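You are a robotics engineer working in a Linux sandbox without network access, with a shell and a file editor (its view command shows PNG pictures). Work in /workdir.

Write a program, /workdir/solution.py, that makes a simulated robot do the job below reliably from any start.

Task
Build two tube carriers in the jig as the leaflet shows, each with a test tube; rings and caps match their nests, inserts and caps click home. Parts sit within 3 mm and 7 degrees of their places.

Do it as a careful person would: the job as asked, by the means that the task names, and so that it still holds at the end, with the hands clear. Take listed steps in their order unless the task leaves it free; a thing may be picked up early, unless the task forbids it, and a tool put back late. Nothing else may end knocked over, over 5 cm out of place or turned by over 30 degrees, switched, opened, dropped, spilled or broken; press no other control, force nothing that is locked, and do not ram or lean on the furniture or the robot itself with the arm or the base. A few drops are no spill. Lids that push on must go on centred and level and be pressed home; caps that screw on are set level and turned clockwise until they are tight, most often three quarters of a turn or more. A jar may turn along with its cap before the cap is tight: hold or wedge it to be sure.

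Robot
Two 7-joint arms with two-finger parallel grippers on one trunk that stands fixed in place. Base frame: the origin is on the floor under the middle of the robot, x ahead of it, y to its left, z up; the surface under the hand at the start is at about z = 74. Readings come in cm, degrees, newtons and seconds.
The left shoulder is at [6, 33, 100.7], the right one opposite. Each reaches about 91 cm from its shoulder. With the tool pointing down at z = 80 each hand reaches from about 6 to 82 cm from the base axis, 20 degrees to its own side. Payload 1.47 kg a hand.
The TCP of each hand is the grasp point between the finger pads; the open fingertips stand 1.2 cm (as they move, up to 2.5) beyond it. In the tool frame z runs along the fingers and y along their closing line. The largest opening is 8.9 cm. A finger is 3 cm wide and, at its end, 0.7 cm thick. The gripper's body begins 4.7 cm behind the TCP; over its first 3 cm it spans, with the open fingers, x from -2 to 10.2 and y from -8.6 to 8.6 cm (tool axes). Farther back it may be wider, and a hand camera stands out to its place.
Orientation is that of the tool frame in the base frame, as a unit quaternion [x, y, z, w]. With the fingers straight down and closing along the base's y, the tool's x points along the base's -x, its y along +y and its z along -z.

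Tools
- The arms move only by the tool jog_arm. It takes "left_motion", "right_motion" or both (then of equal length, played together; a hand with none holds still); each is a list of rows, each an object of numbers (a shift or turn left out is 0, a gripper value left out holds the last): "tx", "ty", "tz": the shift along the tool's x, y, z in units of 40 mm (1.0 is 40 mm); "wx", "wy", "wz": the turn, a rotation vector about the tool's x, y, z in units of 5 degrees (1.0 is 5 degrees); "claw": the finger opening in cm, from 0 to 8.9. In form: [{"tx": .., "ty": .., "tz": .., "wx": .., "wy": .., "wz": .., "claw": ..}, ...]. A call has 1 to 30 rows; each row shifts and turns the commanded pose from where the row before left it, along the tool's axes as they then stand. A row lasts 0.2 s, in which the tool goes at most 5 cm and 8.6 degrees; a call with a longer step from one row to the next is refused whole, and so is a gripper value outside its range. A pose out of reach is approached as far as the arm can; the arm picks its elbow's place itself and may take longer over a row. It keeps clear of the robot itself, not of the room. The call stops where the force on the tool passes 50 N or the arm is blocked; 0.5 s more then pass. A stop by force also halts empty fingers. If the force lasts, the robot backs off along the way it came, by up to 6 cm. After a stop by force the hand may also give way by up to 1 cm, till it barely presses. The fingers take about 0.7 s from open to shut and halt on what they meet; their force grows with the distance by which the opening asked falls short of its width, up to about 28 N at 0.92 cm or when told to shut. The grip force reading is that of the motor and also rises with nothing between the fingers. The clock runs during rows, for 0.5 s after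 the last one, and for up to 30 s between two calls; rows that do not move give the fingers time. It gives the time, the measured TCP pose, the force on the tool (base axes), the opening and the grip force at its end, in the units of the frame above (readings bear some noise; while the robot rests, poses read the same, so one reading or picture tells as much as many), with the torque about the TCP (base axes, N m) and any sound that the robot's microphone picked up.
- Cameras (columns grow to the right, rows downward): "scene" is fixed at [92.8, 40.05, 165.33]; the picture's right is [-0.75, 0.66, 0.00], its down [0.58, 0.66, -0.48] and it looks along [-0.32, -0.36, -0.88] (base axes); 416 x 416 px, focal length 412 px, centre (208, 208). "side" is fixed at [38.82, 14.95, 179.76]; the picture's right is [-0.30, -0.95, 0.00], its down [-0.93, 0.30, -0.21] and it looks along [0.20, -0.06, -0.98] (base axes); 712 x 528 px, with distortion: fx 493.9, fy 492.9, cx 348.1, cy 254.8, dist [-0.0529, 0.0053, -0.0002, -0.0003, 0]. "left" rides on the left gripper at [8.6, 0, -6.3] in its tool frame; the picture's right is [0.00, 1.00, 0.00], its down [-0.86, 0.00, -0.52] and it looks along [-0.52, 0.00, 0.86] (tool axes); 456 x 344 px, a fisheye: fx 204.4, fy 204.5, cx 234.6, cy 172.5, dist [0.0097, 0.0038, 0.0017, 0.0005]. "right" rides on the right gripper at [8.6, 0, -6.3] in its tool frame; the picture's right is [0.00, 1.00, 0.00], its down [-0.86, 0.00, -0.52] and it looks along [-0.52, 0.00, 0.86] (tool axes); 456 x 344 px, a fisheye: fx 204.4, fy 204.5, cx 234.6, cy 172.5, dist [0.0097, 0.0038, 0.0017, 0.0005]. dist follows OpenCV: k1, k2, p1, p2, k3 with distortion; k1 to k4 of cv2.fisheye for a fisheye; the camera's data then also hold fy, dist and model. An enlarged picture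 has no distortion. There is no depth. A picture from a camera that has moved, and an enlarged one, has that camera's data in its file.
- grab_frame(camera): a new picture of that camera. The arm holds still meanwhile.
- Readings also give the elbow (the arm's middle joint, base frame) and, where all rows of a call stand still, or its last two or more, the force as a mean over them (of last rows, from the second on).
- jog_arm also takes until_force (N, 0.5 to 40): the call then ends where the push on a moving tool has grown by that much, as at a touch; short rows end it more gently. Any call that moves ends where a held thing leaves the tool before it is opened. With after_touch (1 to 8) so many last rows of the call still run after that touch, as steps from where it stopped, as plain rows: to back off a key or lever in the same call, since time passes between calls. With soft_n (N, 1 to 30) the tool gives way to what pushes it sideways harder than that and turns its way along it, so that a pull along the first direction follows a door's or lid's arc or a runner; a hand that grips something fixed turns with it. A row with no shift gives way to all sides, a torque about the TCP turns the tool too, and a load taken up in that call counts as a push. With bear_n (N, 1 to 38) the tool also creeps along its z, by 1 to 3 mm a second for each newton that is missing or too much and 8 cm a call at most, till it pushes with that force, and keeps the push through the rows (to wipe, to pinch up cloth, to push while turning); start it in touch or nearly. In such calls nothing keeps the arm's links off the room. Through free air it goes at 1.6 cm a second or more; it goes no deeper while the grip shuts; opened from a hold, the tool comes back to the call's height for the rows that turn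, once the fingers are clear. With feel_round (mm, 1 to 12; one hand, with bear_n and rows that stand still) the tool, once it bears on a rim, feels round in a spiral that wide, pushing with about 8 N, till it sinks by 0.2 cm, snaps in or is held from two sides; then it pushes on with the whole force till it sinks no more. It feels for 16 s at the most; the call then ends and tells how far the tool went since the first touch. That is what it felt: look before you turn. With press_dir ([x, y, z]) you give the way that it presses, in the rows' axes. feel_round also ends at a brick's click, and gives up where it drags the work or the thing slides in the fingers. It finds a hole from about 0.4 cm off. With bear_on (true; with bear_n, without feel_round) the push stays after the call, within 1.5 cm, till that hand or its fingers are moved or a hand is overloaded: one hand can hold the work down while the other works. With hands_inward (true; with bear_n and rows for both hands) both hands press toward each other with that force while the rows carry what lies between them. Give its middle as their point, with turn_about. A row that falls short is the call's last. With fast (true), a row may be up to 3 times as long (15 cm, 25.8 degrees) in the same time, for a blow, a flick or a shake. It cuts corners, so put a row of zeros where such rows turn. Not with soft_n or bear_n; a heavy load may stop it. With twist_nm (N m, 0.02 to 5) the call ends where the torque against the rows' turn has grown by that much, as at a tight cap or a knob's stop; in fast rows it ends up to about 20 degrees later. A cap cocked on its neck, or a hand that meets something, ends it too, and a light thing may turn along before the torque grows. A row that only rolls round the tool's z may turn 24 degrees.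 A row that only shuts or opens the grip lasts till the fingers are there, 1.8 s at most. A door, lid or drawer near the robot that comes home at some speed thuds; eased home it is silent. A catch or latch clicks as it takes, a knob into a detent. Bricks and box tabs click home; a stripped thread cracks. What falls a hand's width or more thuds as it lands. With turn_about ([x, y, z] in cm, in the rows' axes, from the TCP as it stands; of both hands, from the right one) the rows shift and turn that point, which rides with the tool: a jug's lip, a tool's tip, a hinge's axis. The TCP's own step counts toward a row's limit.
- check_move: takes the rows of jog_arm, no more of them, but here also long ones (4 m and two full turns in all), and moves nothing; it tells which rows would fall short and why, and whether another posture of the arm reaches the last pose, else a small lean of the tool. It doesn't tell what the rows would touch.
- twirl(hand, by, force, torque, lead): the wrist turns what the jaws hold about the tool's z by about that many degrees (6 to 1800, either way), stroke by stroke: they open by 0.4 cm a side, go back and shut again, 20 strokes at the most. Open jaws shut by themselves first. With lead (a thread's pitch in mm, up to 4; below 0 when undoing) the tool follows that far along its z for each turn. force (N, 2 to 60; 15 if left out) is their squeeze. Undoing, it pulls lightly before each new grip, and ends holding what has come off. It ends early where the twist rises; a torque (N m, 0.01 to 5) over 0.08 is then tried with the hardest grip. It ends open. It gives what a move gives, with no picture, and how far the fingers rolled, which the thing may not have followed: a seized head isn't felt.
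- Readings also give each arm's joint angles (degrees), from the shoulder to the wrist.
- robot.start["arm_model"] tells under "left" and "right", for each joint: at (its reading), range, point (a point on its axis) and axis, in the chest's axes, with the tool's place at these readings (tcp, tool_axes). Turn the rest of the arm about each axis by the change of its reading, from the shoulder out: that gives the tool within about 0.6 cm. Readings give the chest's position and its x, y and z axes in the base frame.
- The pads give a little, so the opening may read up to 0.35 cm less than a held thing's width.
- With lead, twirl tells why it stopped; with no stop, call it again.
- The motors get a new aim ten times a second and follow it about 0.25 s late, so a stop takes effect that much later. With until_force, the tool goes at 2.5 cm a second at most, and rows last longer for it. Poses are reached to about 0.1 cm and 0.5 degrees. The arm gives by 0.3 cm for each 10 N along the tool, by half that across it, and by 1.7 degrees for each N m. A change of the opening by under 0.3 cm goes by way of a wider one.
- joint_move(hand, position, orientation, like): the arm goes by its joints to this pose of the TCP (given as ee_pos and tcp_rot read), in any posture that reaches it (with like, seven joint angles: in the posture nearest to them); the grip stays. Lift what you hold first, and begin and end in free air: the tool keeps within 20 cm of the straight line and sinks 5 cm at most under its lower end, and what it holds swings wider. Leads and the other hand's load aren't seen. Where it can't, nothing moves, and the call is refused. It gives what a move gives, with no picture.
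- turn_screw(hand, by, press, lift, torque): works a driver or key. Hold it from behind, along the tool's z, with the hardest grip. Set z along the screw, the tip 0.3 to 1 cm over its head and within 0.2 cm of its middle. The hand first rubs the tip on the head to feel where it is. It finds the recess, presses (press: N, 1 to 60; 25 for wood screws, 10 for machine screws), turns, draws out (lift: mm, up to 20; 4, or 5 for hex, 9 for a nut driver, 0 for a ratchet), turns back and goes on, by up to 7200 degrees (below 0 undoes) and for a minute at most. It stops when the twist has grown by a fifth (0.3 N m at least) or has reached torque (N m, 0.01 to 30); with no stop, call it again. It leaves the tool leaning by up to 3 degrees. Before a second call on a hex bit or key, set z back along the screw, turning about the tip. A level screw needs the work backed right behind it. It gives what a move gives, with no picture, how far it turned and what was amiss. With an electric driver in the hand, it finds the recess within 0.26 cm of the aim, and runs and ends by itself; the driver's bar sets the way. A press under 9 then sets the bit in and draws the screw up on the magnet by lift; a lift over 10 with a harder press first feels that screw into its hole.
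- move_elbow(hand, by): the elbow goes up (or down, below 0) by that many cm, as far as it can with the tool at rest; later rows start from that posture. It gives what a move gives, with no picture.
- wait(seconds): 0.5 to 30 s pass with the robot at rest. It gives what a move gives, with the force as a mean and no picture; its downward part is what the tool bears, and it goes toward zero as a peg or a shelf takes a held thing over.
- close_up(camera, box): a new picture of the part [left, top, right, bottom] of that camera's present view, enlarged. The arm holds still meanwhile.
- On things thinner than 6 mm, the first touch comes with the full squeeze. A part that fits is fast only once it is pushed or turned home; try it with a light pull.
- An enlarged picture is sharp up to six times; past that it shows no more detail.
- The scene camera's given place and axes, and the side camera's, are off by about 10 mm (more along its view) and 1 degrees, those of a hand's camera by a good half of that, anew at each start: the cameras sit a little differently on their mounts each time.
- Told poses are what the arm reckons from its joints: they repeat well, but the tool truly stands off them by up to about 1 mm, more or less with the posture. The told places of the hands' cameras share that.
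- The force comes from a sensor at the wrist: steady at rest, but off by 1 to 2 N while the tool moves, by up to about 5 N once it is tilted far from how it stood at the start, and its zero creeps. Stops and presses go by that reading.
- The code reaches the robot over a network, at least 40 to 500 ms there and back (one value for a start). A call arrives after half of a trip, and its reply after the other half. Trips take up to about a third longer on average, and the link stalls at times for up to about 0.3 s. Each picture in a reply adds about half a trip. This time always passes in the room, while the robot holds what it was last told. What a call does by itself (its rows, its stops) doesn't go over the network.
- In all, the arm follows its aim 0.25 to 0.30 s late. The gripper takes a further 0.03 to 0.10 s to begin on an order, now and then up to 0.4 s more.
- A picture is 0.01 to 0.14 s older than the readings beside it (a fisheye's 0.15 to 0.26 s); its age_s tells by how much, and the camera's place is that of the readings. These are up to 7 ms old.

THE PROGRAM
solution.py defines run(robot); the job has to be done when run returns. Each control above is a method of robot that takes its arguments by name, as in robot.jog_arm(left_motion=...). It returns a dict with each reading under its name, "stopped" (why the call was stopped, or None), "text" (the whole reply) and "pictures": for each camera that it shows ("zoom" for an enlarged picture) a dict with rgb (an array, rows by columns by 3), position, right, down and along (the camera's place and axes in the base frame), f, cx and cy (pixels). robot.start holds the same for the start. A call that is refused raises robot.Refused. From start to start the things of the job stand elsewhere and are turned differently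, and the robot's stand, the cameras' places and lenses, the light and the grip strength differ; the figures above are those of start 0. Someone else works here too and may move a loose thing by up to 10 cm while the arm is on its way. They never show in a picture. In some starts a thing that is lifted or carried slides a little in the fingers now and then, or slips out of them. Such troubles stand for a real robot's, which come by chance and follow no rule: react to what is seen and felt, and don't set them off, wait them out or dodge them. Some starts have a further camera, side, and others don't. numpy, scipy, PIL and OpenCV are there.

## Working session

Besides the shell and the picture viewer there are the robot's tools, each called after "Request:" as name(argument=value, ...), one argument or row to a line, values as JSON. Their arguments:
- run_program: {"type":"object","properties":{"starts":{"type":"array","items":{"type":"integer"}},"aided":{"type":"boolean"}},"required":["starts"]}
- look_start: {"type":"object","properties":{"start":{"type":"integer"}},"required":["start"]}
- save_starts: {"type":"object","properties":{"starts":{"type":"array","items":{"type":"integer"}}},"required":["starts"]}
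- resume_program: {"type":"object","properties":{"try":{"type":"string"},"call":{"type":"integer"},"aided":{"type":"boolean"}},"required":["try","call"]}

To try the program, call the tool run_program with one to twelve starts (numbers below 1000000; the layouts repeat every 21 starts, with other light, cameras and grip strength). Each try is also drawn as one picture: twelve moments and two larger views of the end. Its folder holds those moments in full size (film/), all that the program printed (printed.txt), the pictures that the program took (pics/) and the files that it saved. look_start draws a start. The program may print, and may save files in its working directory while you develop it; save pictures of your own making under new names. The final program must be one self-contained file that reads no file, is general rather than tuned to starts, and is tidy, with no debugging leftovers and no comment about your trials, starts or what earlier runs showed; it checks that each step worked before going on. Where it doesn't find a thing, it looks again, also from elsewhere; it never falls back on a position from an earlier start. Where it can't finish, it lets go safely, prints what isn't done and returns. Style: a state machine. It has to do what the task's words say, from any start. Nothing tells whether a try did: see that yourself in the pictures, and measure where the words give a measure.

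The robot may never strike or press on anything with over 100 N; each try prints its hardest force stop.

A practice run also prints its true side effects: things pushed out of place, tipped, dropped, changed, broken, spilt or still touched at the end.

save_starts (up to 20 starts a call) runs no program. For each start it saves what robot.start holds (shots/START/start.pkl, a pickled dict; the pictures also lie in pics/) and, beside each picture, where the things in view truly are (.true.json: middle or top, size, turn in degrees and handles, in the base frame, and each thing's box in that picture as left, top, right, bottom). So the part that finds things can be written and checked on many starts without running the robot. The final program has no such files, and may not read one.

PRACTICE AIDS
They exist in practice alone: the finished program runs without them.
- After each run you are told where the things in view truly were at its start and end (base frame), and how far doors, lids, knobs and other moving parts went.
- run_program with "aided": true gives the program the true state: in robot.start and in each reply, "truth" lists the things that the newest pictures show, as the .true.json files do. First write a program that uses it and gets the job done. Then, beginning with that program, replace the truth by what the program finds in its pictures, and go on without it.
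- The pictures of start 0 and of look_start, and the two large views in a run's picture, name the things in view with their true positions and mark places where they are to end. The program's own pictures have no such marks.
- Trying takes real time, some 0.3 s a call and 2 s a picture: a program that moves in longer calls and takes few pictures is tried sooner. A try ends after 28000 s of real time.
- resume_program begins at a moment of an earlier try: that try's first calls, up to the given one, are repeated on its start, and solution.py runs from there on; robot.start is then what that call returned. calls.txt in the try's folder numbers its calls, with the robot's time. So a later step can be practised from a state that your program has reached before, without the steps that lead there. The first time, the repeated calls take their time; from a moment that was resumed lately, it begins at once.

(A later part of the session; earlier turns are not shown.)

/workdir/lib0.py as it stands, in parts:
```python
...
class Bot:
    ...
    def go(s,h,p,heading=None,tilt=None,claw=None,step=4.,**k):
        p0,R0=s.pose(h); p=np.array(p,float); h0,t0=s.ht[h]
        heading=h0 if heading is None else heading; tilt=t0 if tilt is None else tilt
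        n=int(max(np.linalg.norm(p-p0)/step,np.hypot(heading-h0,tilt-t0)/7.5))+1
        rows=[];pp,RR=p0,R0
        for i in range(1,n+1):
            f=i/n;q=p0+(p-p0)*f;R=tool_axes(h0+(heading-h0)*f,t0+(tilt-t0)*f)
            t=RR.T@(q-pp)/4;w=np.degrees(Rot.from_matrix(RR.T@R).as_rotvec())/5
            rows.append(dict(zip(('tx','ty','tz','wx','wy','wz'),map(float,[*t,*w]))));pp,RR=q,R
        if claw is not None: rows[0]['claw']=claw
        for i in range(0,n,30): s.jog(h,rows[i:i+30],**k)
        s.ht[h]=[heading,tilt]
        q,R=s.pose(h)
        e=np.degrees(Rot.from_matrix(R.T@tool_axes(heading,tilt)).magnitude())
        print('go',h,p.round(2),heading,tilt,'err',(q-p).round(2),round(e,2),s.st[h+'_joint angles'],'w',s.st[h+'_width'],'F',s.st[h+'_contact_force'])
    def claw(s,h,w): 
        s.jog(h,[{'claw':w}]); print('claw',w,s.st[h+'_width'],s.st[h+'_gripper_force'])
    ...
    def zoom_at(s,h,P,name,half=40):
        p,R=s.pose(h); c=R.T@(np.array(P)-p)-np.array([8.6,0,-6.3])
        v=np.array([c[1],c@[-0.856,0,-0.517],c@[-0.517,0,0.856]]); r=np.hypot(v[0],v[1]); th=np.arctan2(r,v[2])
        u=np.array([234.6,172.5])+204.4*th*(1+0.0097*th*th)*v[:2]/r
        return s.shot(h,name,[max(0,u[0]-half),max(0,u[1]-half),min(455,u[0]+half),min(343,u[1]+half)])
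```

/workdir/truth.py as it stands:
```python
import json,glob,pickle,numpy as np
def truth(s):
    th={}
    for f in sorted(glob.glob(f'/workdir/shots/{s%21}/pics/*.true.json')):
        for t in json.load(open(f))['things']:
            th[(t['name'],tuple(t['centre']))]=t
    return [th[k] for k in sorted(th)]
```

Request:
run_program(
  starts=[0],
)

```text
start 0: the program ran to its end; ended at 114 s after 69 calls; force stops 0; side effects: none; picture: runs/004_start0/film.png
truly, at the start (base frame, cm): carrier jig middle [67.5, 2.0, 75.0], turned -90.0 degrees; carrier foot middle [62.3, 32.7, 75.3], turned -180.0 degrees; ballast ring middle [89.6, 29.2, 74.4], turned -130.0 degrees; carrier body middle [76.3, -1.2, 75.8], turned -107.0 degrees; marker ring middle [47.2, -22.2, 74.5], turned 130.0 degrees; empty test tube middle [67.2, -15.4, 78.2], turned 46.0 degrees; carrier foot middle [73.9, 25.1, 75.3], turned 32.0 degrees; ballast ring middle [78.1, 38.0, 74.4], turned 129.0 degrees; carrier body middle [50.2, 6.9, 75.8], turned -86.0 degrees; marker ring middle [47.4, 14.5, 74.5], turned 24.0 degrees; empty test tube middle [77.8, -26.0, 77.8], turned -105.0 degrees; carrier insert middle [65.2, -37.0, 75.8], turned -108.0 degrees; test tube cap middle [62.8, -21.1, 75.2], turned 91.0 degrees; carrier insert middle [56.8, -27.1, 75.8], turned -130.0 degrees; test tube cap middle [72.7, -8.7, 74.8], turned 156.0 degrees; ring and tube tray middle [67.5, -20.5, 75.4], turned -90.0 degrees
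truly, at the end (base frame, cm): carrier jig middle [67.5, 2.0, 75.0], turned -90.0 degrees; carrier foot middle [62.3, 32.7, 75.3], turned -180.0 degrees; ballast ring middle [89.6, 29.2, 74.4], turned -130.0 degrees; carrier body middle [76.3, -1.2, 75.8], turned -107.0 degrees; marker ring middle [47.2, -22.2, 74.5], turned 130.0 degrees; empty test tube middle [67.2, -15.4, 78.2], turned 46.0 degrees; carrier foot middle [73.9, 25.1, 75.3], turned 32.0 degrees; ballast ring middle [78.1, 38.0, 74.4], turned 129.0 degrees; carrier body middle [50.2, 6.9, 75.8], turned -86.0 degrees; marker ring middle [47.4, 14.5, 74.5], turned 24.0 degrees; empty test tube middle [77.8, -26.0, 77.8], turned -105.0 degrees; carrier insert middle [65.2, -37.0, 75.8], turned -108.0 degrees; test tube cap middle [62.8, -21.1, 75.2], turned 91.0 degrees; carrier insert middle [56.8, -27.1, 75.8], turned -130.0 degrees; test tube cap middle [72.7, -8.7, 74.8], turned 156.0 degrees; carrier parts tray middle [67.5, 24.5, 74.5], turned -90.0 degrees
, 152.0, 1.3, 26.1, 4.0] w 3.99 F [-0.3, 0.1, 0.0]
claw 3 3.0 0.1
go left [42.  30.  77.2] 180 0 err [0.   0.04 0.03] 0.38 [17.6, 3.5, -12.7, 151.4, 1.6, 25.3, 3.2] w 3.0 F [-0.1, 0.1, -0.1]
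STOP stopped in row 9 (left hand): the force on the tool changed by as much as was asked; the commanded pose now lies on the row's line, as far along as the tool got
go left [42.  30.  74.5] 180 0 err [0.02 0.06 2.04] 0.26 [17.6, 4.9, -12.4, 151.5, 2.5, 23.8, 3.1] w 3.0 F [-0.1, 0.0, 0.2]
TOUCH 3 3.0 [42.03, 30.06, 76.54] [-0.2, -0.2, -0.1]
go left [42. 30. 78.] 180 0 err [-0.03 -0.01 -0.02] 0.36 [17.7, 1.9, -12.7, 151.5, 0.7, 26.7, 4.0] w 3.0 F [-0.2, 0.2, -0.1]
claw 2 2.01 0.0
go left [42.  30.  77.2] 180 0 err [0.01 0.   0.  ] 0.2 [17.6, 3.6, -12.5, 151.4, 1.6, 25.2, 3.7] w 2.01 F [0.0, -0.1, -0.2]
STOP stopped in row 9 (left hand): the force on the tool changed by as much as was asked; the commanded pose now lies on the row's line, as far along as the tool got
go left [42.  30.  74.5] 180 0 err [-0.01 -0.03  2.07] 0.47 [17.5, 4.7, -12.3, 151.8, 3.0, 23.3, 2.7] w 2.01 F [-0.2, -0.2, 0.3]
TOUCH 2 2.01 [41.98, 29.97, 76.57] [-0.3, -0.1, 0.2]
go left [42. 30. 78.] 180 0 err [ 0.    0.07 -0.01] 0.54 [17.3, 2.1, -12.6, 151.2, 1.6, 27.1, 2.9] w 2.01 F [-0.2, 0.0, -0.2]
claw 1 0.99 0.1
go left [42.  30.  77.2] 180 0 err [ 0.03 -0.02  0.02] 0.28 [17.5, 3.6, -12.4, 151.4, 1.5, 25.2, 3.9] w 0.99 F [-0.2, 0.0, 0.0]
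STOP stopped in row 9 (left hand): the force on the tool changed by as much as was asked; the commanded pose now lies on the row's line, as far along as the tool got
go left [42.  30.  74.5] 180 0 err [0.07 0.   2.03] 0.26 [17.4, 4.9, -12.1, 151.4, 2.4, 23.9, 3.3] w 0.99 F [-0.5, -0.1, 0.4]
TOUCH 1 0.99 [42.07, 30.0, 76.53] [-0.5, 0.0, 0.3]
go left [42. 30. 78.] 180 0 err [-0.05 -0.02  0.07] 0.43 [17.4, 1.7, -12.4, 151.6, 0.6, 26.5, 4.1] w 0.99 F [0.0, -0.2, 0.4]
claw 0 0.0 22.3
go left [42.  30.  77.2] 180 0 err [-0.03 -0.02  0.06] 0.28 [17.4, 3.3, -12.3, 151.7, 1.5, 25.0, 4.0] w 0.0 F [-0.1, 0.0, -0.2]
STOP stopped in row 10 (left hand): the force on the tool changed by as much as was asked; the commanded pose now lies on the row's line, as far along as the tool got
go left [42.  30.  74.5] 180 0 err [-0.04 -0.02  2.  ] 0.54 [17.1, 5.0, -11.9, 151.4, 3.3, 23.9, 1.8] w 0.0 F [0.0, 0.0, 0.1]
TOUCH 0 0.0 [41.97, 29.98, 76.49] [-0.1, -0.1, 0.0]
go left [42. 30. 78.] 180 0 err [-0.07  0.02 -0.07] 0.28 [17.4, 1.9, -12.4, 151.6, 0.7, 26.4, 4.5] w 0.0 F [-0.4, 0.2, -0.3]
```

```bash
cd /workdir; d=$(ls -d runs/* | tail -1); echo $d; cut -c1-220 $d/printed.txt
```

```text
runs/004_start0
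go left [ 45.  15. 100.] 90 0 err [ 0.   -0.09  0.  ] 0.23 [29.2, -8.8, -4.1, 121.0, -0.7, 67.7, -64.4] w 8.89 F [0.1, 0.1, 0.0]
go left [45. 15. 95.] 180 0 err [-0.03  0.14  0.07] 0.28 [22.9, -6.4, 1.6, 126.8, 0.2, 60.0, 24.3] w 8.89 F [0.0, 0.0, 0.1]
go right [ 45. -20. 108.] 25 0 err [-0.03 -0.1  -0.02] 0.26 [87.2, -26.7, -54.5, 111.2, -21.4, 85.5, -167.5] w 8.89 F [-0.1, 0.5, -0.5]
right hand would fall short: row 1 (row 1: the arm would meet the robot's body; short by 0.0 cm and 11.0 degrees; another posture of the arm reaches the last pose)
go left [45. 15. 95.] 90 0 err [-0.03 -0.01 -0.01] 0.16 [26.9, -6.5, -2.0, 127.1, -0.3, 59.4, -64.9] w 8.89 F [0.0, -0.1, 0.1]
go right [ 25.  -5. 112.] 0 59 err [ 0.02  0.02 -0.09] 0.31 [65.2, -42.9, 19.1, 144.8, -48.3, 71.6, -85.0] w 8.89 F [-0.2, -0.1, -0.9]
go left [ 52.   0. 100.] 90 0 err [ 0.   -0.08 -0.04] 0.23 [32.5, 18.0, 3.9, 88.5, -1.4, 73.5, -53.2] w 8.89 F [0.5, -0.1, 0.4]
go left [ 52.   0. 100.] 180 0 err [0.   0.05 0.04] 0.43 [42.7, 17.7, -8.6, 89.1, 2.9, 73.2, 33.5] w 8.89 F [0.0, 0.1, 0.1]
claw 8.9 8.89 0.1
claw 5 5.02 0.2
claw 3.5 3.5 0.0
claw 1.5 1.48 0.0
claw 0 0.0 22.2
claw 2.5 2.47 0.1
go left [ 52.   0. 100.] 90 0 err [0.01 0.13 0.01] 0.11 [33.1, 17.8, 3.0, 88.7, -1.0, 73.6, -53.7] w 2.47 F [-0.2, 0.1, 0.2]
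go right [ 35. -25. 108.] 0 0 err [ 0.05 -0.03  0.05] 0.2 [70.7, -46.4, -35.1, 127.6, -24.7, 93.0, -136.5] w 8.89 F [-0.1, 0.2, -0.1]
go left [42. 30. 90.] 180 0 err [-0.09  0.01 -0.02] 0.41 [18.1, -16.4, -13.2, 145.1, -4.4, 50.9, 8.3] w 2.47 F [-0.1, 0.6, 0.2]
claw 8.9 8.89 0.2
go left [42.  30.  77.2] 180 0 err [-0.02  0.09  0.01] 0.58 [18.3, 3.6, -13.3, 151.3, 1.0, 25.5, 4.3] w 8.89 F [-0.3, 0.0, 0.1]
STOP stopped in row 21 (left hand): the force on the tool changed by as much as was asked; the commanded pose now lies on the row's line, as far along as the tool got
go left [42.  30.  74.5] 180 0 err [0.05 0.05 0.76] 0.57 [17.8, 7.4, -12.3, 151.8, 4.4, 20.6, 1.0] w 8.89 F [-0.4, 0.3, 0.3]
TOUCH 8.9 8.89 [42.05, 30.05, 75.26] [-0.3, 0.3, 0.0]
go left [42. 30. 78.] 180 0 err [-0.01  0.05  0.02] 0.43 [18.1, 1.9, -13.4, 151.6, 1.8, 26.4, 3.3] w 8.89 F [-0.1, 0.0, 0.0]
claw 7 6.99 0.1
go left [42.  30.  77.2] 180 0 err [-0.04 -0.06  0.02] 0.41 [18.3, 3.5, -13.1, 151.6, 1.1, 25.1, 4.4] w 6.99 F [-0.4, 0.1, 0.2]
STOP stopped in row 15 (left hand): the force on the tool changed by as much as was asked; the commanded pose now lies on the row's line, as far along as the tool got
go left [42.  30.  74.5] 180 0 err [ 0.01 -0.02  1.41] 0.49 [17.9, 6.3, -12.5, 151.3, 3.6, 22.9, 1.8] w 6.99 F [-0.4, -0.2, 0.5]
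TOUCH 7 6.99 [42.02, 29.98, 75.91] [-0.5, -0.1, 0.3]
go left [42. 30. 78.] 180 0 err [-0.12  0.05  0.05] 0.38 [17.9, 1.6, -13.1, 151.8, 1.6, 26.5, 3.5] w 6.99 F [-0.5, 0.3, -0.1]
claw 5 5.02 0.1
go left [42.  30.  77.2] 180 0 err [ 0.06 -0.04  0.01] 0.28 [18.0, 3.7, -12.9, 151.3, 1.6, 25.3, 3.9] w 5.02 F [-0.1, 0.2, 0.1]
STOP stopped in row 11 (left hand): the force on the tool changed by as much as was asked; the commanded pose now lies on the row's line, as far along as the tool got
go left [42.  30.  74.5] 180 0 err [ 0.04 -0.02  1.84] 0.38 [17.8, 5.4, -12.5, 151.3, 2.7, 23.5, 2.6] w 5.02 F [-0.3, 0.0, 0.4]
TOUCH 5 5.02 [42.04, 29.98, 76.34] [-0.4, 0.0, 0.2]
go left [42. 30. 78.] 180 0 err [-0.05 -0.03 -0.02] 0.47 [17.8, 1.8, -12.9, 151.8, 1.3, 26.2, 4.0] w 5.02 F [-0.4, 0.1, -0.1]
claw 4 3.99 0.0
go left [42.  30.  77.2] 180 0 err [0.01 0.   0.01] 0.38 [17.8, 3.6, -12.7, 151.4, 1.6, 25.3, 3.3] w 3.99 F [0.1, 0.1, 0.1]
STOP stopped in row 9 (left hand): the force on the tool changed by as much as was asked; the commanded pose now lies on the row's line, as far along as the tool got
go left [42.  30.  74.5] 180 0 err [0.09 0.   1.95] 0.28 [17.7, 5.2, -12.5, 151.3, 2.6, 23.8, 3.1] w 3.99 F [0.0, 0.2, 0.6]
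TOUCH 4 3.99 [42.09, 30.0, 76.45] [0.2, 0.3, 0.7]
go left [42. 30. 78.] 180 0 err [-0.15 -0.01 -0.02] 0.47 [17.7, 1.6, -12.8, 152.0, 1.3, 26.1, 4.0] w 3.99 F [-0.3, 0.1, 0.0]
claw 3 3.0 0.1
go left [42.  30.  77.2] 180 0 err [0.   0.04 0.03] 0.38 [17.6, 3.5, -12.7, 151.4, 1.6, 25.3, 3.2] w 3.0 F [-0.1, 0.1, -0.1]
STOP stopped in row 9 (left hand): the force on the tool changed by as much as was asked; the commanded pose now lies on the row's line, as far along as the tool got
go left [42.  30.  74.5] 180 0 err [0.02 0.06 2.04] 0.26 [17.6, 4.9, -12.4, 151.5, 2.5, 23.8, 3.1] w 3.0 F [-0.1, 0.0, 0.2]
TOUCH 3 3.0 [42.03, 30.06, 76.54] [-0.2, -0.2, -0.1]
go left [42. 30. 78.] 180 0 err [-0.03 -0.01 -0.02] 0.36 [17.7, 1.9, -12.7, 151.5, 0.7, 26.7, 4.0] w 3.0 F [-0.2, 0.2, -0.1]
claw 2 2.01 0.0
go left [42.  30.  77.2] 180 0 err [0.01 0.   0.  ] 0.2 [17.6, 3.6, -12.5, 151.4, 1.6, 25.2, 3.7] w 2.01 F [0.0, -0.1, -0.2]
STOP stopped in row 9 (left hand): the force on the tool changed by as much as was asked; the commanded pose now lies on the row's line, as far along as the tool got
go left [42.  30.  74.5] 180 0 err [-0.01 -0.03  2.07] 0.47 [17.5, 4.7, -12.3, 151.8, 3.0, 23.3, 2.7] w 2.01 F [-0.2, -0.2, 0.3]
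TOUCH 2 2.01 [41.98, 29.97, 76.57] [-0.3, -0.1, 0.2]
go left [42. 30. 78.] 180 0 err [ 0.    0.07 -0.01] 0.54 [17.3, 2.1, -12.6, 151.2, 1.6, 27.1, 2.9] w 2.01 F [-0.2, 0.0, -0.2]
claw 1 0.99 0.1
go left [42.  30.  77.2] 180 0 err [ 0.03 -0.02  0.02] 0.28 [17.5, 3.6, -12.4, 151.4, 1.5, 25.2, 3.9] w 0.99 F [-0.2, 0.0, 0.0]
STOP stopped in row 9 (left hand): the force on the tool changed by as much as was asked; the commanded pose now lies on the row's line, as far along as the tool got
go left [42.  30.  74.5] 180 0 err [0.07 0.   2.03] 0.26 [17.4, 4.9, -12.1, 151.4, 2.4, 23.9, 3.3] w 0.99 F [-0.5, -0.1, 0.4]
TOUCH 1 0.99 [42.07, 30.0, 76.53] [-0.5, 0.0, 0.3]
go left [42. 30. 78.] 180 0 err [-0.05 -0.02  0.07] 0.43 [17.4, 1.7, -12.4, 151.6, 0.6, 26.5, 4.1] w 0.99 F [0.0, -0.2, 0.4]
claw 0 0.0 22.3
go left [42.  30.  77.2] 180 0 err [-0.03 -0.02  0.06] 0.28 [17.4, 3.3, -12.3, 151.7, 1.5, 25.0, 4.0] w 0.0 F [-0.1, 0.0, -0.2]
STOP stopped in row 10 (left hand): the force on the tool changed by as much as was asked; the commanded pose now lies on the row's line, as far along as the tool got
go left [42.  30.  74.5] 180 0 err [-0.04 -0.02  2.  ] 0.54 [17.1, 5.0, -11.9, 151.4, 3.3, 23.9, 1.8] w 0.0 F [0.0, 0.0, 0.1]
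TOUCH 0 0.0 [41.97, 29.98, 76.49] [-0.1, -0.1, 0.0]
go left [42. 30. 78.] 180 0 err [-0.07  0.02 -0.07] 0.28 [17.4, 1.9, -12.4, 151.6, 0.7, 26.4, 4.5] w 0.0 F [-0.4, 0.2, -0.3]
```

```bash
cd /workdir; cat > mont.py <<'E'
import sys,cv2,numpy as np
def mont(ims,out='v/a.png',cols=4,size=400,labels=None):
    t=[]
    for i,im in enumerate(ims):
        name=None
        if isinstance(im,str): name=im.split('/')[-1][:-4]; im=cv2.imread(im)
        if labels: name=labels[i]
        k=size/max(im.shape[:2]); im=cv2.resize(im,None,fx=k,fy=k,interpolation=cv2.INTER_AREA if k<1 else cv2.INTER_CUBIC)
        if name: cv2.putText(im,str(name),(3,14),0,0.45,(0,255,0),1)
        t.append(im)
    H=max(i.shape[0] for i in t)
    u=[]
    for im in t:
        c=np.zeros((H,size,3),np.uint8); c[:im.shape[0],:im.shape[1]]=im[:,:size]; u.append(c)
    while len(u)%cols: u.append(np.zeros_like(u[0]))
    cv2.imwrite(out,np.vstack([np.hstack(u[i:i+cols]) for i in range(0,len(u),cols)]))
if __name__=='__main__': mont(sys.argv[3:],cols=int(sys.argv[1]),size=int(sys.argv[2]))
E
cd runs/004_start0; ls *.png; cd ../..; d=runs/004_start0; python3 mont.py 3 520 $d/g0.png $d/g0z.png $d/g1.png $d/g1_8.9.png $d/g1_3.5.png $d/g1_0.png $d/g2.png $d/own0.png $d/own1.png
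```

```text
film.png
g0.png
g0z.png
g1.png
g1_0.png
g1_1.5.png
g1_3.5.png
g1_5.png
g1_8.9.png
g2.png
own0.png
own1.png
s0.png
```

View /workdir/v/a.png

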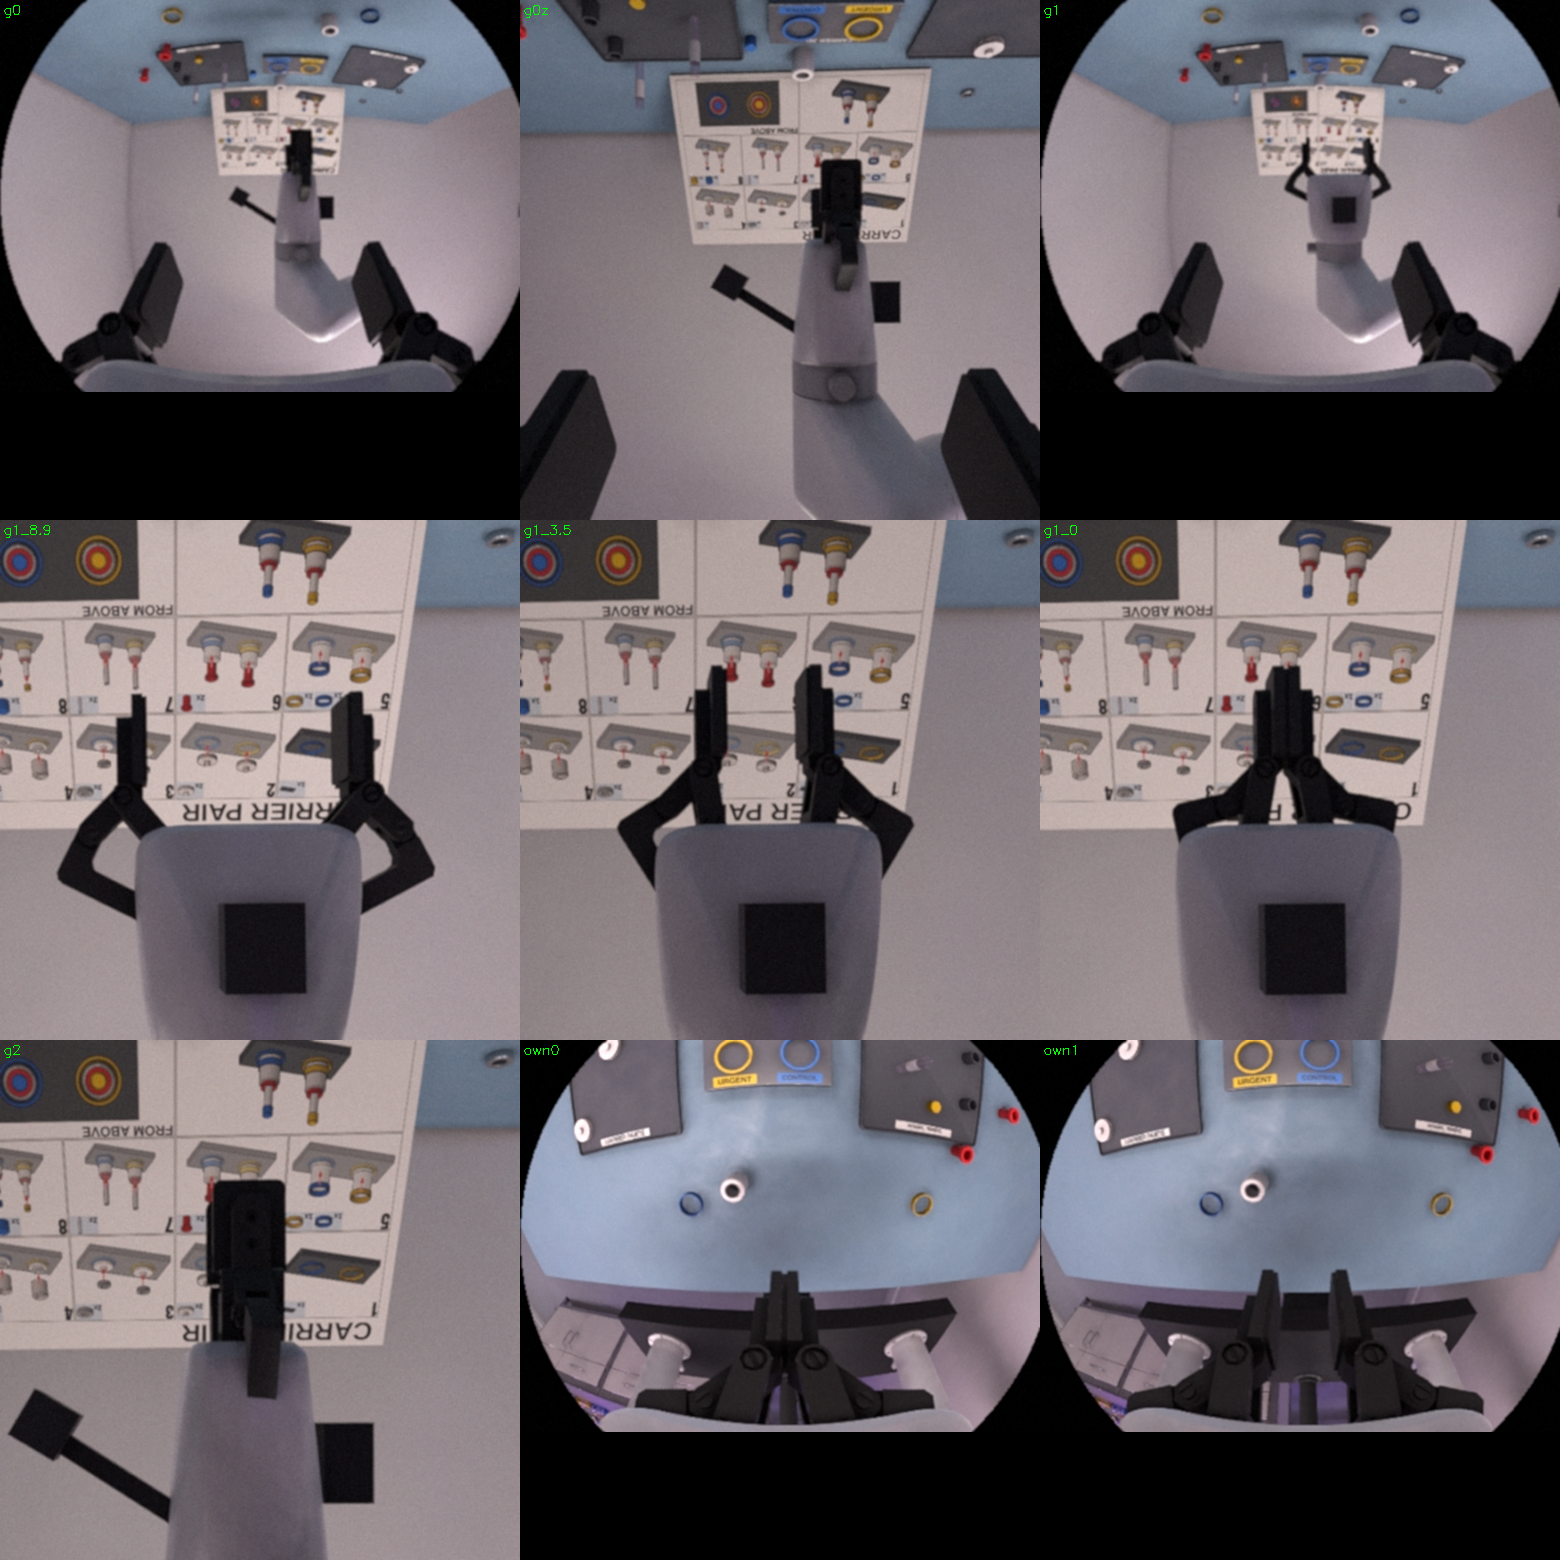

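```bash
cd /workdir; python3 - <<'E'
import pickle,numpy as np
from scipy.spatial.transform import Rotation as Rot
def bp(name,pts,off,axis,val=0):
    p=pickle.load(open(f'runs/004_start0/{name}.pkl','rb')); st=p['state']
    t=np.array(st['left_ee_pos']);R=Rot.from_quat(st['left_tcp_rot']).as_matrix()
    for lab,u,v in pts:
        u=(u-off[0])*456/520;v=(v-off[1])*456/520
        d=p['right']*(u-p['cx'])/p['f']+p['down']*(v-p['cy'])/p['f']+p['along']
        o=R.T@(p['position']-t);d=R.T@d;s=(val-o[axis])/d[axis];print(name,lab,(o+s*d).round(1))
bp('g2',[('tipL',213,1181),('tipR',286,1181),('padend',286,1272),('bodyL',190,1345),('bodyR',308,1345),('bodyL2',168,1555),('bodyR2',328,1555),('cam1',36,1389),('cam2',8,1434),('cam3',55,1460),('cam4',82,1412),('boom',170,1508),('box1',374,1424),('box2',374,1502)],(0,1040),1)
bp('g0z',[('w1',793,365),('w2',877,365),('w3',793,480)],(520,0),1)
bp('g1_8.9',[('tip',132,695),('tipin',146,695),('step',117,718),('hinge',112,795),('k1',78,835),('k2',57,875),('k3',135,915),('body',137,840),('bodyR',360,840),('k2R',434,870)],(0,520),0)
bp('g1_3.5',[('tip',709,668),('tipin',726,668),('step',695,690),('hinge',692,768),('k1',652,792),('k2',618,827),('k3',655,885),('k2R',913,824)],(520,520),0)
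bp('g1_0',[('tip',1268,668),('step',1254,690),('hinge',1252,768),('k1',1215,795),('k2',1172,808)],(1040,520),0)
E
cat > e2.py <<'E'
def run(robot):
    b=Bot(robot)
    T=robot.start['truth']
    def views(h,name,P,az,hs=(0,)):
        P=np.array(P,float)
        for i,(dh,tilt,up) in enumerate(hs):
            b.go(h,[*P[:2],max(P[2]+up,88)],az+dh,tilt)
            b.go(h,P+[0,0,up],az+dh,tilt)
            b.zoom_at(h,P,f'{name}_{i}',45)
    b.go('left',[45,20,98],180,0)
    b.go('right',[45,-20,100],-180,0)
    V=[(0,0,5),(-60,-25,6),(60,10,5)]
    views('left','foot',[62.3,32.7,75.3],180,V)
    views('left','ballast',[78.1,38,74.4],180,[(0,-15,5),(-50,-30,6),(50,-20,5)])
    views('left','body',[50.2,6.9,75.8],150,V)
    views('left','markerb',[47.4,14.5,74.5],150,V)
    b.go('left',[55,10,92],150,-10)
    views('left','nesty',[67.5,6,76],155,[(0,-10,5),(-50,-30,7),(50,-10,7)])
    b.go('left',[45,30,100],150,0)
    views('right','markery',[47.2,-22.2,74.5],-160,V[:1])
    views('right','insert',[65.2,-37,75.8],-180,V)
    views('right','cap',[62.8,-21.1,75.2],-190,[(0,0,6),(-60,-25,6)])
    views('right','tube',[67.2,-15.4,78.2],-170,[(0,-10,9),(-60,-30,9),(30,0,8)])
    b.go('right',[50,-25,100],-180,0)
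E
cat lib0.py e2.py | sed "s/^        print('go'/        if 0: print('go'/" > solution.py
```

```text
g2 tipL [1.5 0.  3.2]
g2 tipR [-1.9  0.   3.2]
g2 padend [-1.9  0.  -1. ]
g2 bodyL [ 2.6  0.  -4.4]
g2 bodyR [-2.9  0.  -4.4]
g2 bodyL2 [  3.6   0.  -14.2]
g2 bodyR2 [ -3.9   0.  -14.2]
g2 cam1 [ 9.7  0.  -6.5]
g2 cam2 [11.   0.  -8.6]
g2 cam3 [ 8.9  0.  -9.8]
g2 cam4 [ 7.6  0.  -7.5]
g2 boom [  3.5   0.  -12. ]
g2 box1 [-6.   0.  -8.1]
g2 box2 [ -6.    0.  -11.8]
g0z w1 [  3.5   0.  -15.6]
g0z w2 [ -4.    0.  -15.6]
g0z w3 [  3.6   0.  -25.9]
g1_8.9 tip [0.  5.2 1.6]
g1_8.9 tipin [0.  4.5 1.6]
g1_8.9 step [0.  5.9 0.6]
g1_8.9 hinge [ 0.   6.1 -3. ]
g1_8.9 k1 [ 0.   7.7 -4.9]
g1_8.9 k2 [ 0.   8.7 -6.7]
g1_8.9 k3 [ 0.   5.1 -8.6]
g1_8.9 body [ 0.   5.  -5.1]
g1_8.9 bodyR [ 0.  -5.4 -5.2]
g1_8.9 k2R [ 0.  -8.8 -6.6]
g1_3.5 tip [0.  2.5 2.9]
g1_3.5 tipin [0.  1.7 2.9]
g1_3.5 step [0.  3.2 1.8]
g1_3.5 hinge [ 0.   3.3 -1.8]
g1_3.5 k1 [ 0.   5.2 -2.9]
g1_3.5 k2 [ 0.   6.8 -4.5]
g1_3.5 k3 [ 0.   5.1 -7.2]
g1_3.5 k2R [ 0.  -6.9 -4.5]
g1_0 tip [0.  0.7 2.9]
g1_0 step [0.  1.3 1.9]
g1_0 hinge [ 0.   1.5 -1.8]
g1_0 k1 [ 0.   3.2 -3. ]
g1_0 k2 [ 0.   5.2 -3.6]
```

Request:
run_program(
  starts=[0],
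  aided=true,
)

```text
start 0: the program ran to its end; ended at 146 s after 77 calls; force stops 0; side effects: none; picture: runs/005_start0/film.png
truly, at the start (base frame, cm): carrier jig middle [67.5, 2.0, 75.0], turned -90.0 degrees; carrier foot middle [62.3, 32.7, 75.3], turned -180.0 degrees; ballast ring middle [89.6, 29.2, 74.4], turned -130.0 degrees; carrier body middle [76.3, -1.2, 75.8], turned -107.0 degrees; marker ring middle [47.2, -22.2, 74.5], turned 130.0 degrees; empty test tube middle [67.2, -15.4, 78.2], turned 46.0 degrees; carrier foot middle [73.9, 25.1, 75.3], turned 32.0 degrees; ballast ring middle [78.1, 38.0, 74.4], turned 129.0 degrees; carrier body middle [50.2, 6.9, 75.8], turned -86.0 degrees; marker ring middle [47.4, 14.5, 74.5], turned 24.0 degrees; empty test tube middle [77.8, -26.0, 77.8], turned -105.0 degrees; carrier insert middle [65.2, -37.0, 75.8], turned -108.0 degrees; test tube cap middle [62.8, -21.1, 75.2], turned 91.0 degrees; carrier insert middle [56.8, -27.1, 75.8], turned -130.0 degrees; test tube cap middle [72.7, -8.7, 74.8], turned 156.0 degrees; ring and tube tray middle [67.5, -20.5, 75.4], turned -90.0 degrees
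truly, at the end (base frame, cm): carrier jig middle [67.5, 2.0, 75.0], turned -90.0 degrees; carrier foot middle [62.3, 32.7, 75.3], turned -180.0 degrees; ballast ring middle [89.6, 29.2, 74.4], turned -130.0 degrees; carrier body middle [76.3, -1.2, 75.8], turned -107.0 degrees; marker ring middle [47.2, -22.2, 74.5], turned 130.0 degrees; empty test tube middle [68.6, -11.7, 75.4], turned 154.0 degrees; carrier foot middle [73.9, 25.1, 75.3], turned 32.0 degrees; ballast ring middle [78.1, 38.0, 74.4], turned 129.0 degrees; carrier body middle [50.2, 6.9, 75.8], turned -86.0 degrees; marker ring middle [47.4, 14.5, 74.5], turned 24.0 degrees; empty test tube middle [77.8, -26.0, 77.8], turned -105.0 degrees; carrier insert middle [65.2, -37.0, 75.8], turned -108.0 degrees; test tube cap middle [62.8, -21.1, 75.2], turned 91.0 degrees; carrier insert middle [56.8, -27.1, 75.8], turned -130.0 degrees; test tube cap middle [72.7, -8.7, 74.8], turned 156.0 degrees; ring and tube tray middle [67.5, -20.5, 75.4], turned -90.0 degrees
```

```bash
cd /workdir; d=$(ls -d runs/* | tail -1); echo $d; python3 mont.py 6 270 $(ls $d/*_[0-9].png)
```

```text
runs/005_start0
```

View /workdir/v/a.png

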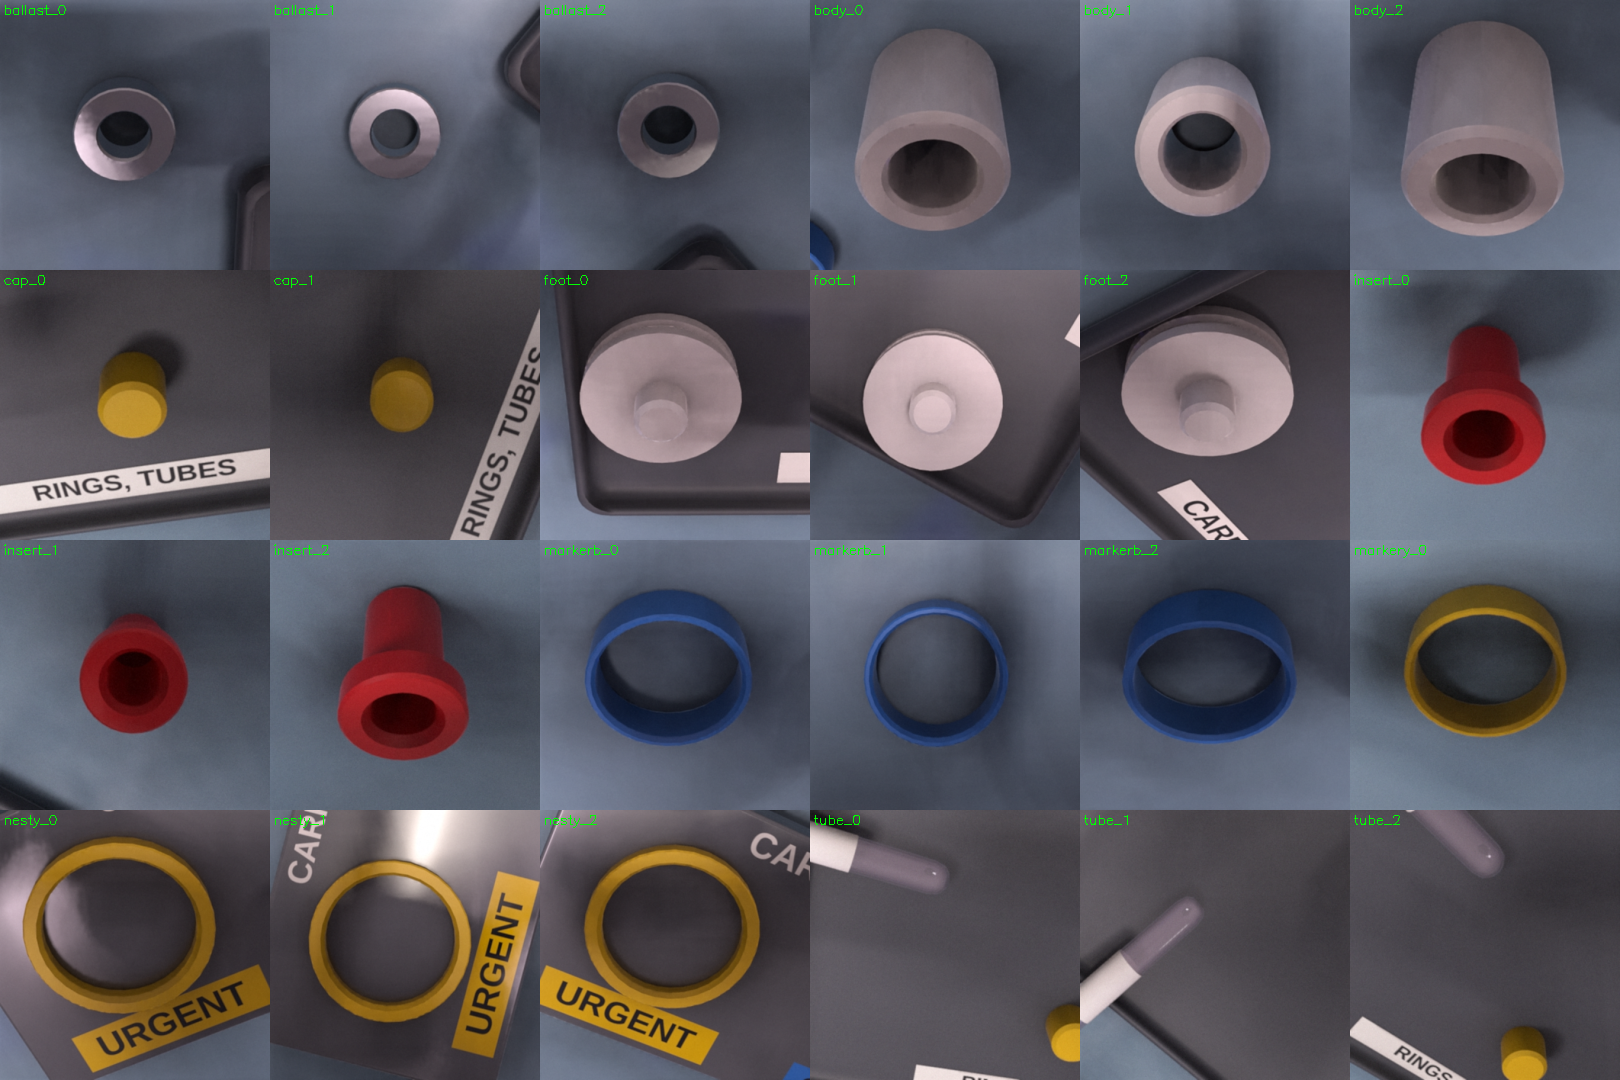

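```bash
cd /workdir
python3 - <<'E'
import cv2,numpy as np
from mont import mont
ims=[]
for n in 'foot_2 body_1 ballast_0 insert_2 markerb_2 nesty_0'.split():
    im=cv2.imread(f'runs/005_start0/{n}.png')
    c=im[30:430,30:430] if n not in('ballast_0',) else im[110:330,100:320]
    g=(c/255.)**0.6; g=np.clip((g-g.min())/(g.max()-g.min()),0,1)
    ims.append((g*255).astype(np.uint8))
mont(ims,cols=3,size=520)
E
```

```text
(no output)
```

View /workdir/v/a.png

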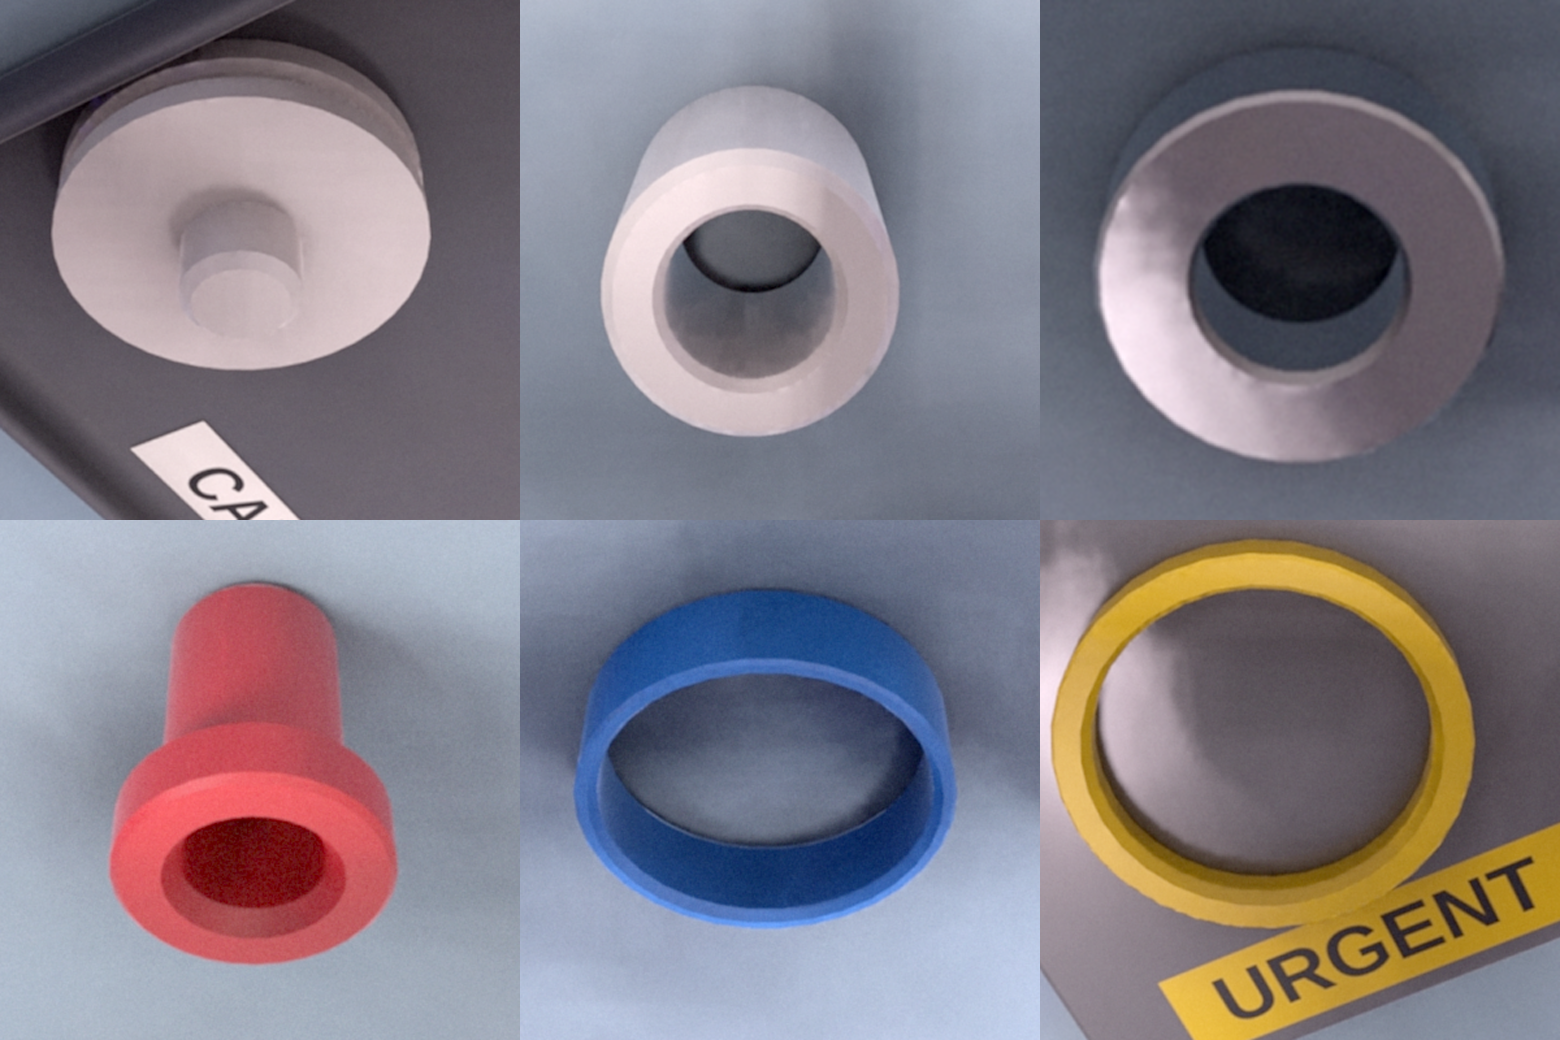

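```bash
cd /workdir; python3 - <<'E'
from truth import *
for s in (9,):
    for t in truth(s): print(t['name'],t['centre'],t['foot_top_z'])
E
```

```text
ballast ring [38.9, -11.9, 74.4] [74.0, 74.8]
ballast ring [65.2, -15.1, 74.4] [74.0, 74.8]
carrier body [39.2, -5.9, 75.8] [74.0, 77.6]
carrier body [64.1, 31.5, 75.8] [74.0, 77.6]
carrier foot [44.7, 2.6, 74.9] [74.0, 75.8]
carrier foot [57.1, 34.9, 74.9] [74.0, 75.8]
carrier insert [38.0, -23.0, 75.8] [74.0, 77.5]
carrier insert [46.6, -28.9, 75.8] [74.0, 77.5]
carrier jig [57.5, -13.0, 75.0] [74.0, 76.1]
empty test tube [46.1, -21.6, 77.8] [74.0, 81.5]
empty test tube [66.7, -52.5, 77.8] [74.0, 81.5]
marker ring [40.1, -31.5, 74.5] [74.0, 75.1]
marker ring [61.7, -49.8, 74.5] [74.0, 75.1]
ring and tube tray [57.5, -35.5, 75.4] [74.0, 76.8]
test tube cap [38.4, -41.1, 74.8] [74.0, 75.5]
test tube cap [54.6, -26.8, 75.2] [74.4, 75.9]
```

```bash
cd /workdir; cat > e3.py <<'E'
TIPW=[0,1,2,3,4,5,7,8.9];TIPD=[2.5,2.53,2.56,2.53,2.45,2.33,1.9,1.25]
def run(robot):
    b=Bot(robot)
    b.go('left',[42,25,102],180,0); b.go('left',[42,15.2,99.6],270,59)
    b.go('right',[42,-25,98],-270,0)
    for name,x,y,tipz,w in [('foot',44.7,2.6,75.1,1.2),('body',39.2,-5.9,76.6,3.3),('ballast',38.9,-11.9,74.15,2.5),('insert',38,-23,77.0,2.7),('marker',40.1,-31.5,74.4,3.8),('cap',38.4,-41.1,74.6,1.8),('tube',46.1,-21.6,80,1.3)]:
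        z=tipz+np.interp(w,TIPW,TIPD)
        b.go('right',[x,y,89],-270,0,claw=w+1.6)
        b.go('right',[x,y,z+5.5])
        b.zoom_at('right',[x,y,tipz],name+'_pre',45)
        b.go('right',[x,y,z],step=1.5)
        b.claw('right',0)
        b.go('right',[x,y,z+9],step=2)
        b.go('right',[42,8,98])
        c=[42,8,98-z+(74+tipz)/2+0.3]
        b.zoom_at('left',c,name+'_side',38 if name!='tube' else 55)
        b.zoom_at('right',c,name+'_own',50)
        b.go('right',[42,6,98],-270,50)
        L=98-c[2]
        b.zoom_at('left',[42,6+L*.77,98-L*.64],name+'_under',38 if name!='tube' else 55)
        b.go('right',[42,4,98],-270,0)
        b.go('right',[x,y,z+9])
        b.go('right',[x,y,z+0.03],step=1.5)
        b.claw('right',w+1.2)
        b.go('right',[x,y,89])
E
cat lib0.py e3.py | sed "s/^        print('go'/        if 0: print('go'/" > solution.py
```

```text
(no output)
```

Request:
run_program(
  starts=[9],
)

```text
start 9: the program ran to its end; ended at 166 s after 116 calls; force stops 0; side effects: none; picture: runs/006_start9/film.png
truly, at the start (base frame, cm): carrier jig middle [57.5, -13.0, 75.0], turned -90.0 degrees; carrier foot middle [44.7, 2.6, 74.9], turned -143.0 degrees; ballast ring middle [38.9, -11.9, 74.4], turned -22.0 degrees; carrier body middle [64.1, 31.5, 75.8], turned -20.0 degrees; marker ring middle [40.1, -31.5, 74.5], turned -132.0 degrees; empty test tube middle [66.7, -52.5, 77.8], turned -71.0 degrees; carrier foot middle [57.1, 34.9, 74.9], turned -31.0 degrees; ballast ring middle [65.2, -15.1, 74.4], turned -32.0 degrees; carrier body middle [39.2, -5.9, 75.8], turned -105.0 degrees; marker ring middle [61.7, -49.8, 74.5], turned -93.0 degrees; empty test tube middle [46.1, -21.6, 77.8], turned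 6.0 degrees; carrier insert middle [38.0, -23.0, 75.8], turned 171.0 degrees; test tube cap middle [38.4, -41.1, 74.8], turned -67.0 degrees; carrier insert middle [46.6, -28.9, 75.8], turned -34.0 degrees; test tube cap middle [54.6, -26.8, 75.2], turned -93.0 degrees; ring and tube tray middle [57.5, -35.5, 75.4], turned -90.0 degrees
truly, at the end (base frame, cm): carrier jig middle [57.5, -13.0, 75.0], turned -90.0 degrees; carrier foot middle [44.7, 2.5, 74.9], turned -143.0 degrees; ballast ring middle [38.8, -11.9, 74.4], turned -21.0 degrees; carrier body middle [64.1, 31.5, 75.8], turned -20.0 degrees; marker ring middle [40.1, -31.5, 74.5], turned -131.0 degrees; empty test tube middle [66.7, -52.5, 77.8], turned -71.0 degrees; carrier foot middle [57.1, 34.9, 74.9], turned -31.0 degrees; ballast ring middle [65.2, -15.1, 74.4], turned -32.0 degrees; carrier body middle [39.1, -5.8, 75.8], turned -104.0 degrees; marker ring middle [61.7, -49.8, 74.5], turned -93.0 degrees; empty test tube middle [46.1, -21.6, 77.8], turned 7.0 degrees; carrier insert middle [38.1, -23.0, 75.8], turned 169.0 degrees; test tube cap middle [38.4, -41.0, 74.8], turned -67.0 degrees; carrier insert middle [46.6, -28.9, 75.8], turned -34.0 degrees; test tube cap middle [54.6, -26.8, 75.2], turned -93.0 degrees; ring and tube tray middle [57.5, -35.5, 75.4], turned -90.0 degrees
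claw 0 1.18 23.1
claw 2.4 2.41 0.1
claw 0 3.15 22.4
claw 4.5 4.51 0.1
claw 0 2.48 22.8
claw 3.7 3.77 0.0
claw 0 2.63 23.5
claw 3.9000000000000004 3.85 0.0
claw 0 3.77 23.0
claw 5.0 4.96 0.1
claw 0 1.66 22.6
claw 3.0 2.96 0.1
claw 0 1.26 22.6
claw 2.5 2.55 0.0
```

```bash
cd /workdir; d=$(ls -d runs/* | tail -1); echo $d; python3 mont.py 4 400 $(ls $d/*_side.png $d/*_under.png) $d/tube_pre.png $d/tube_own.png
```

```text
runs/006_start9
```

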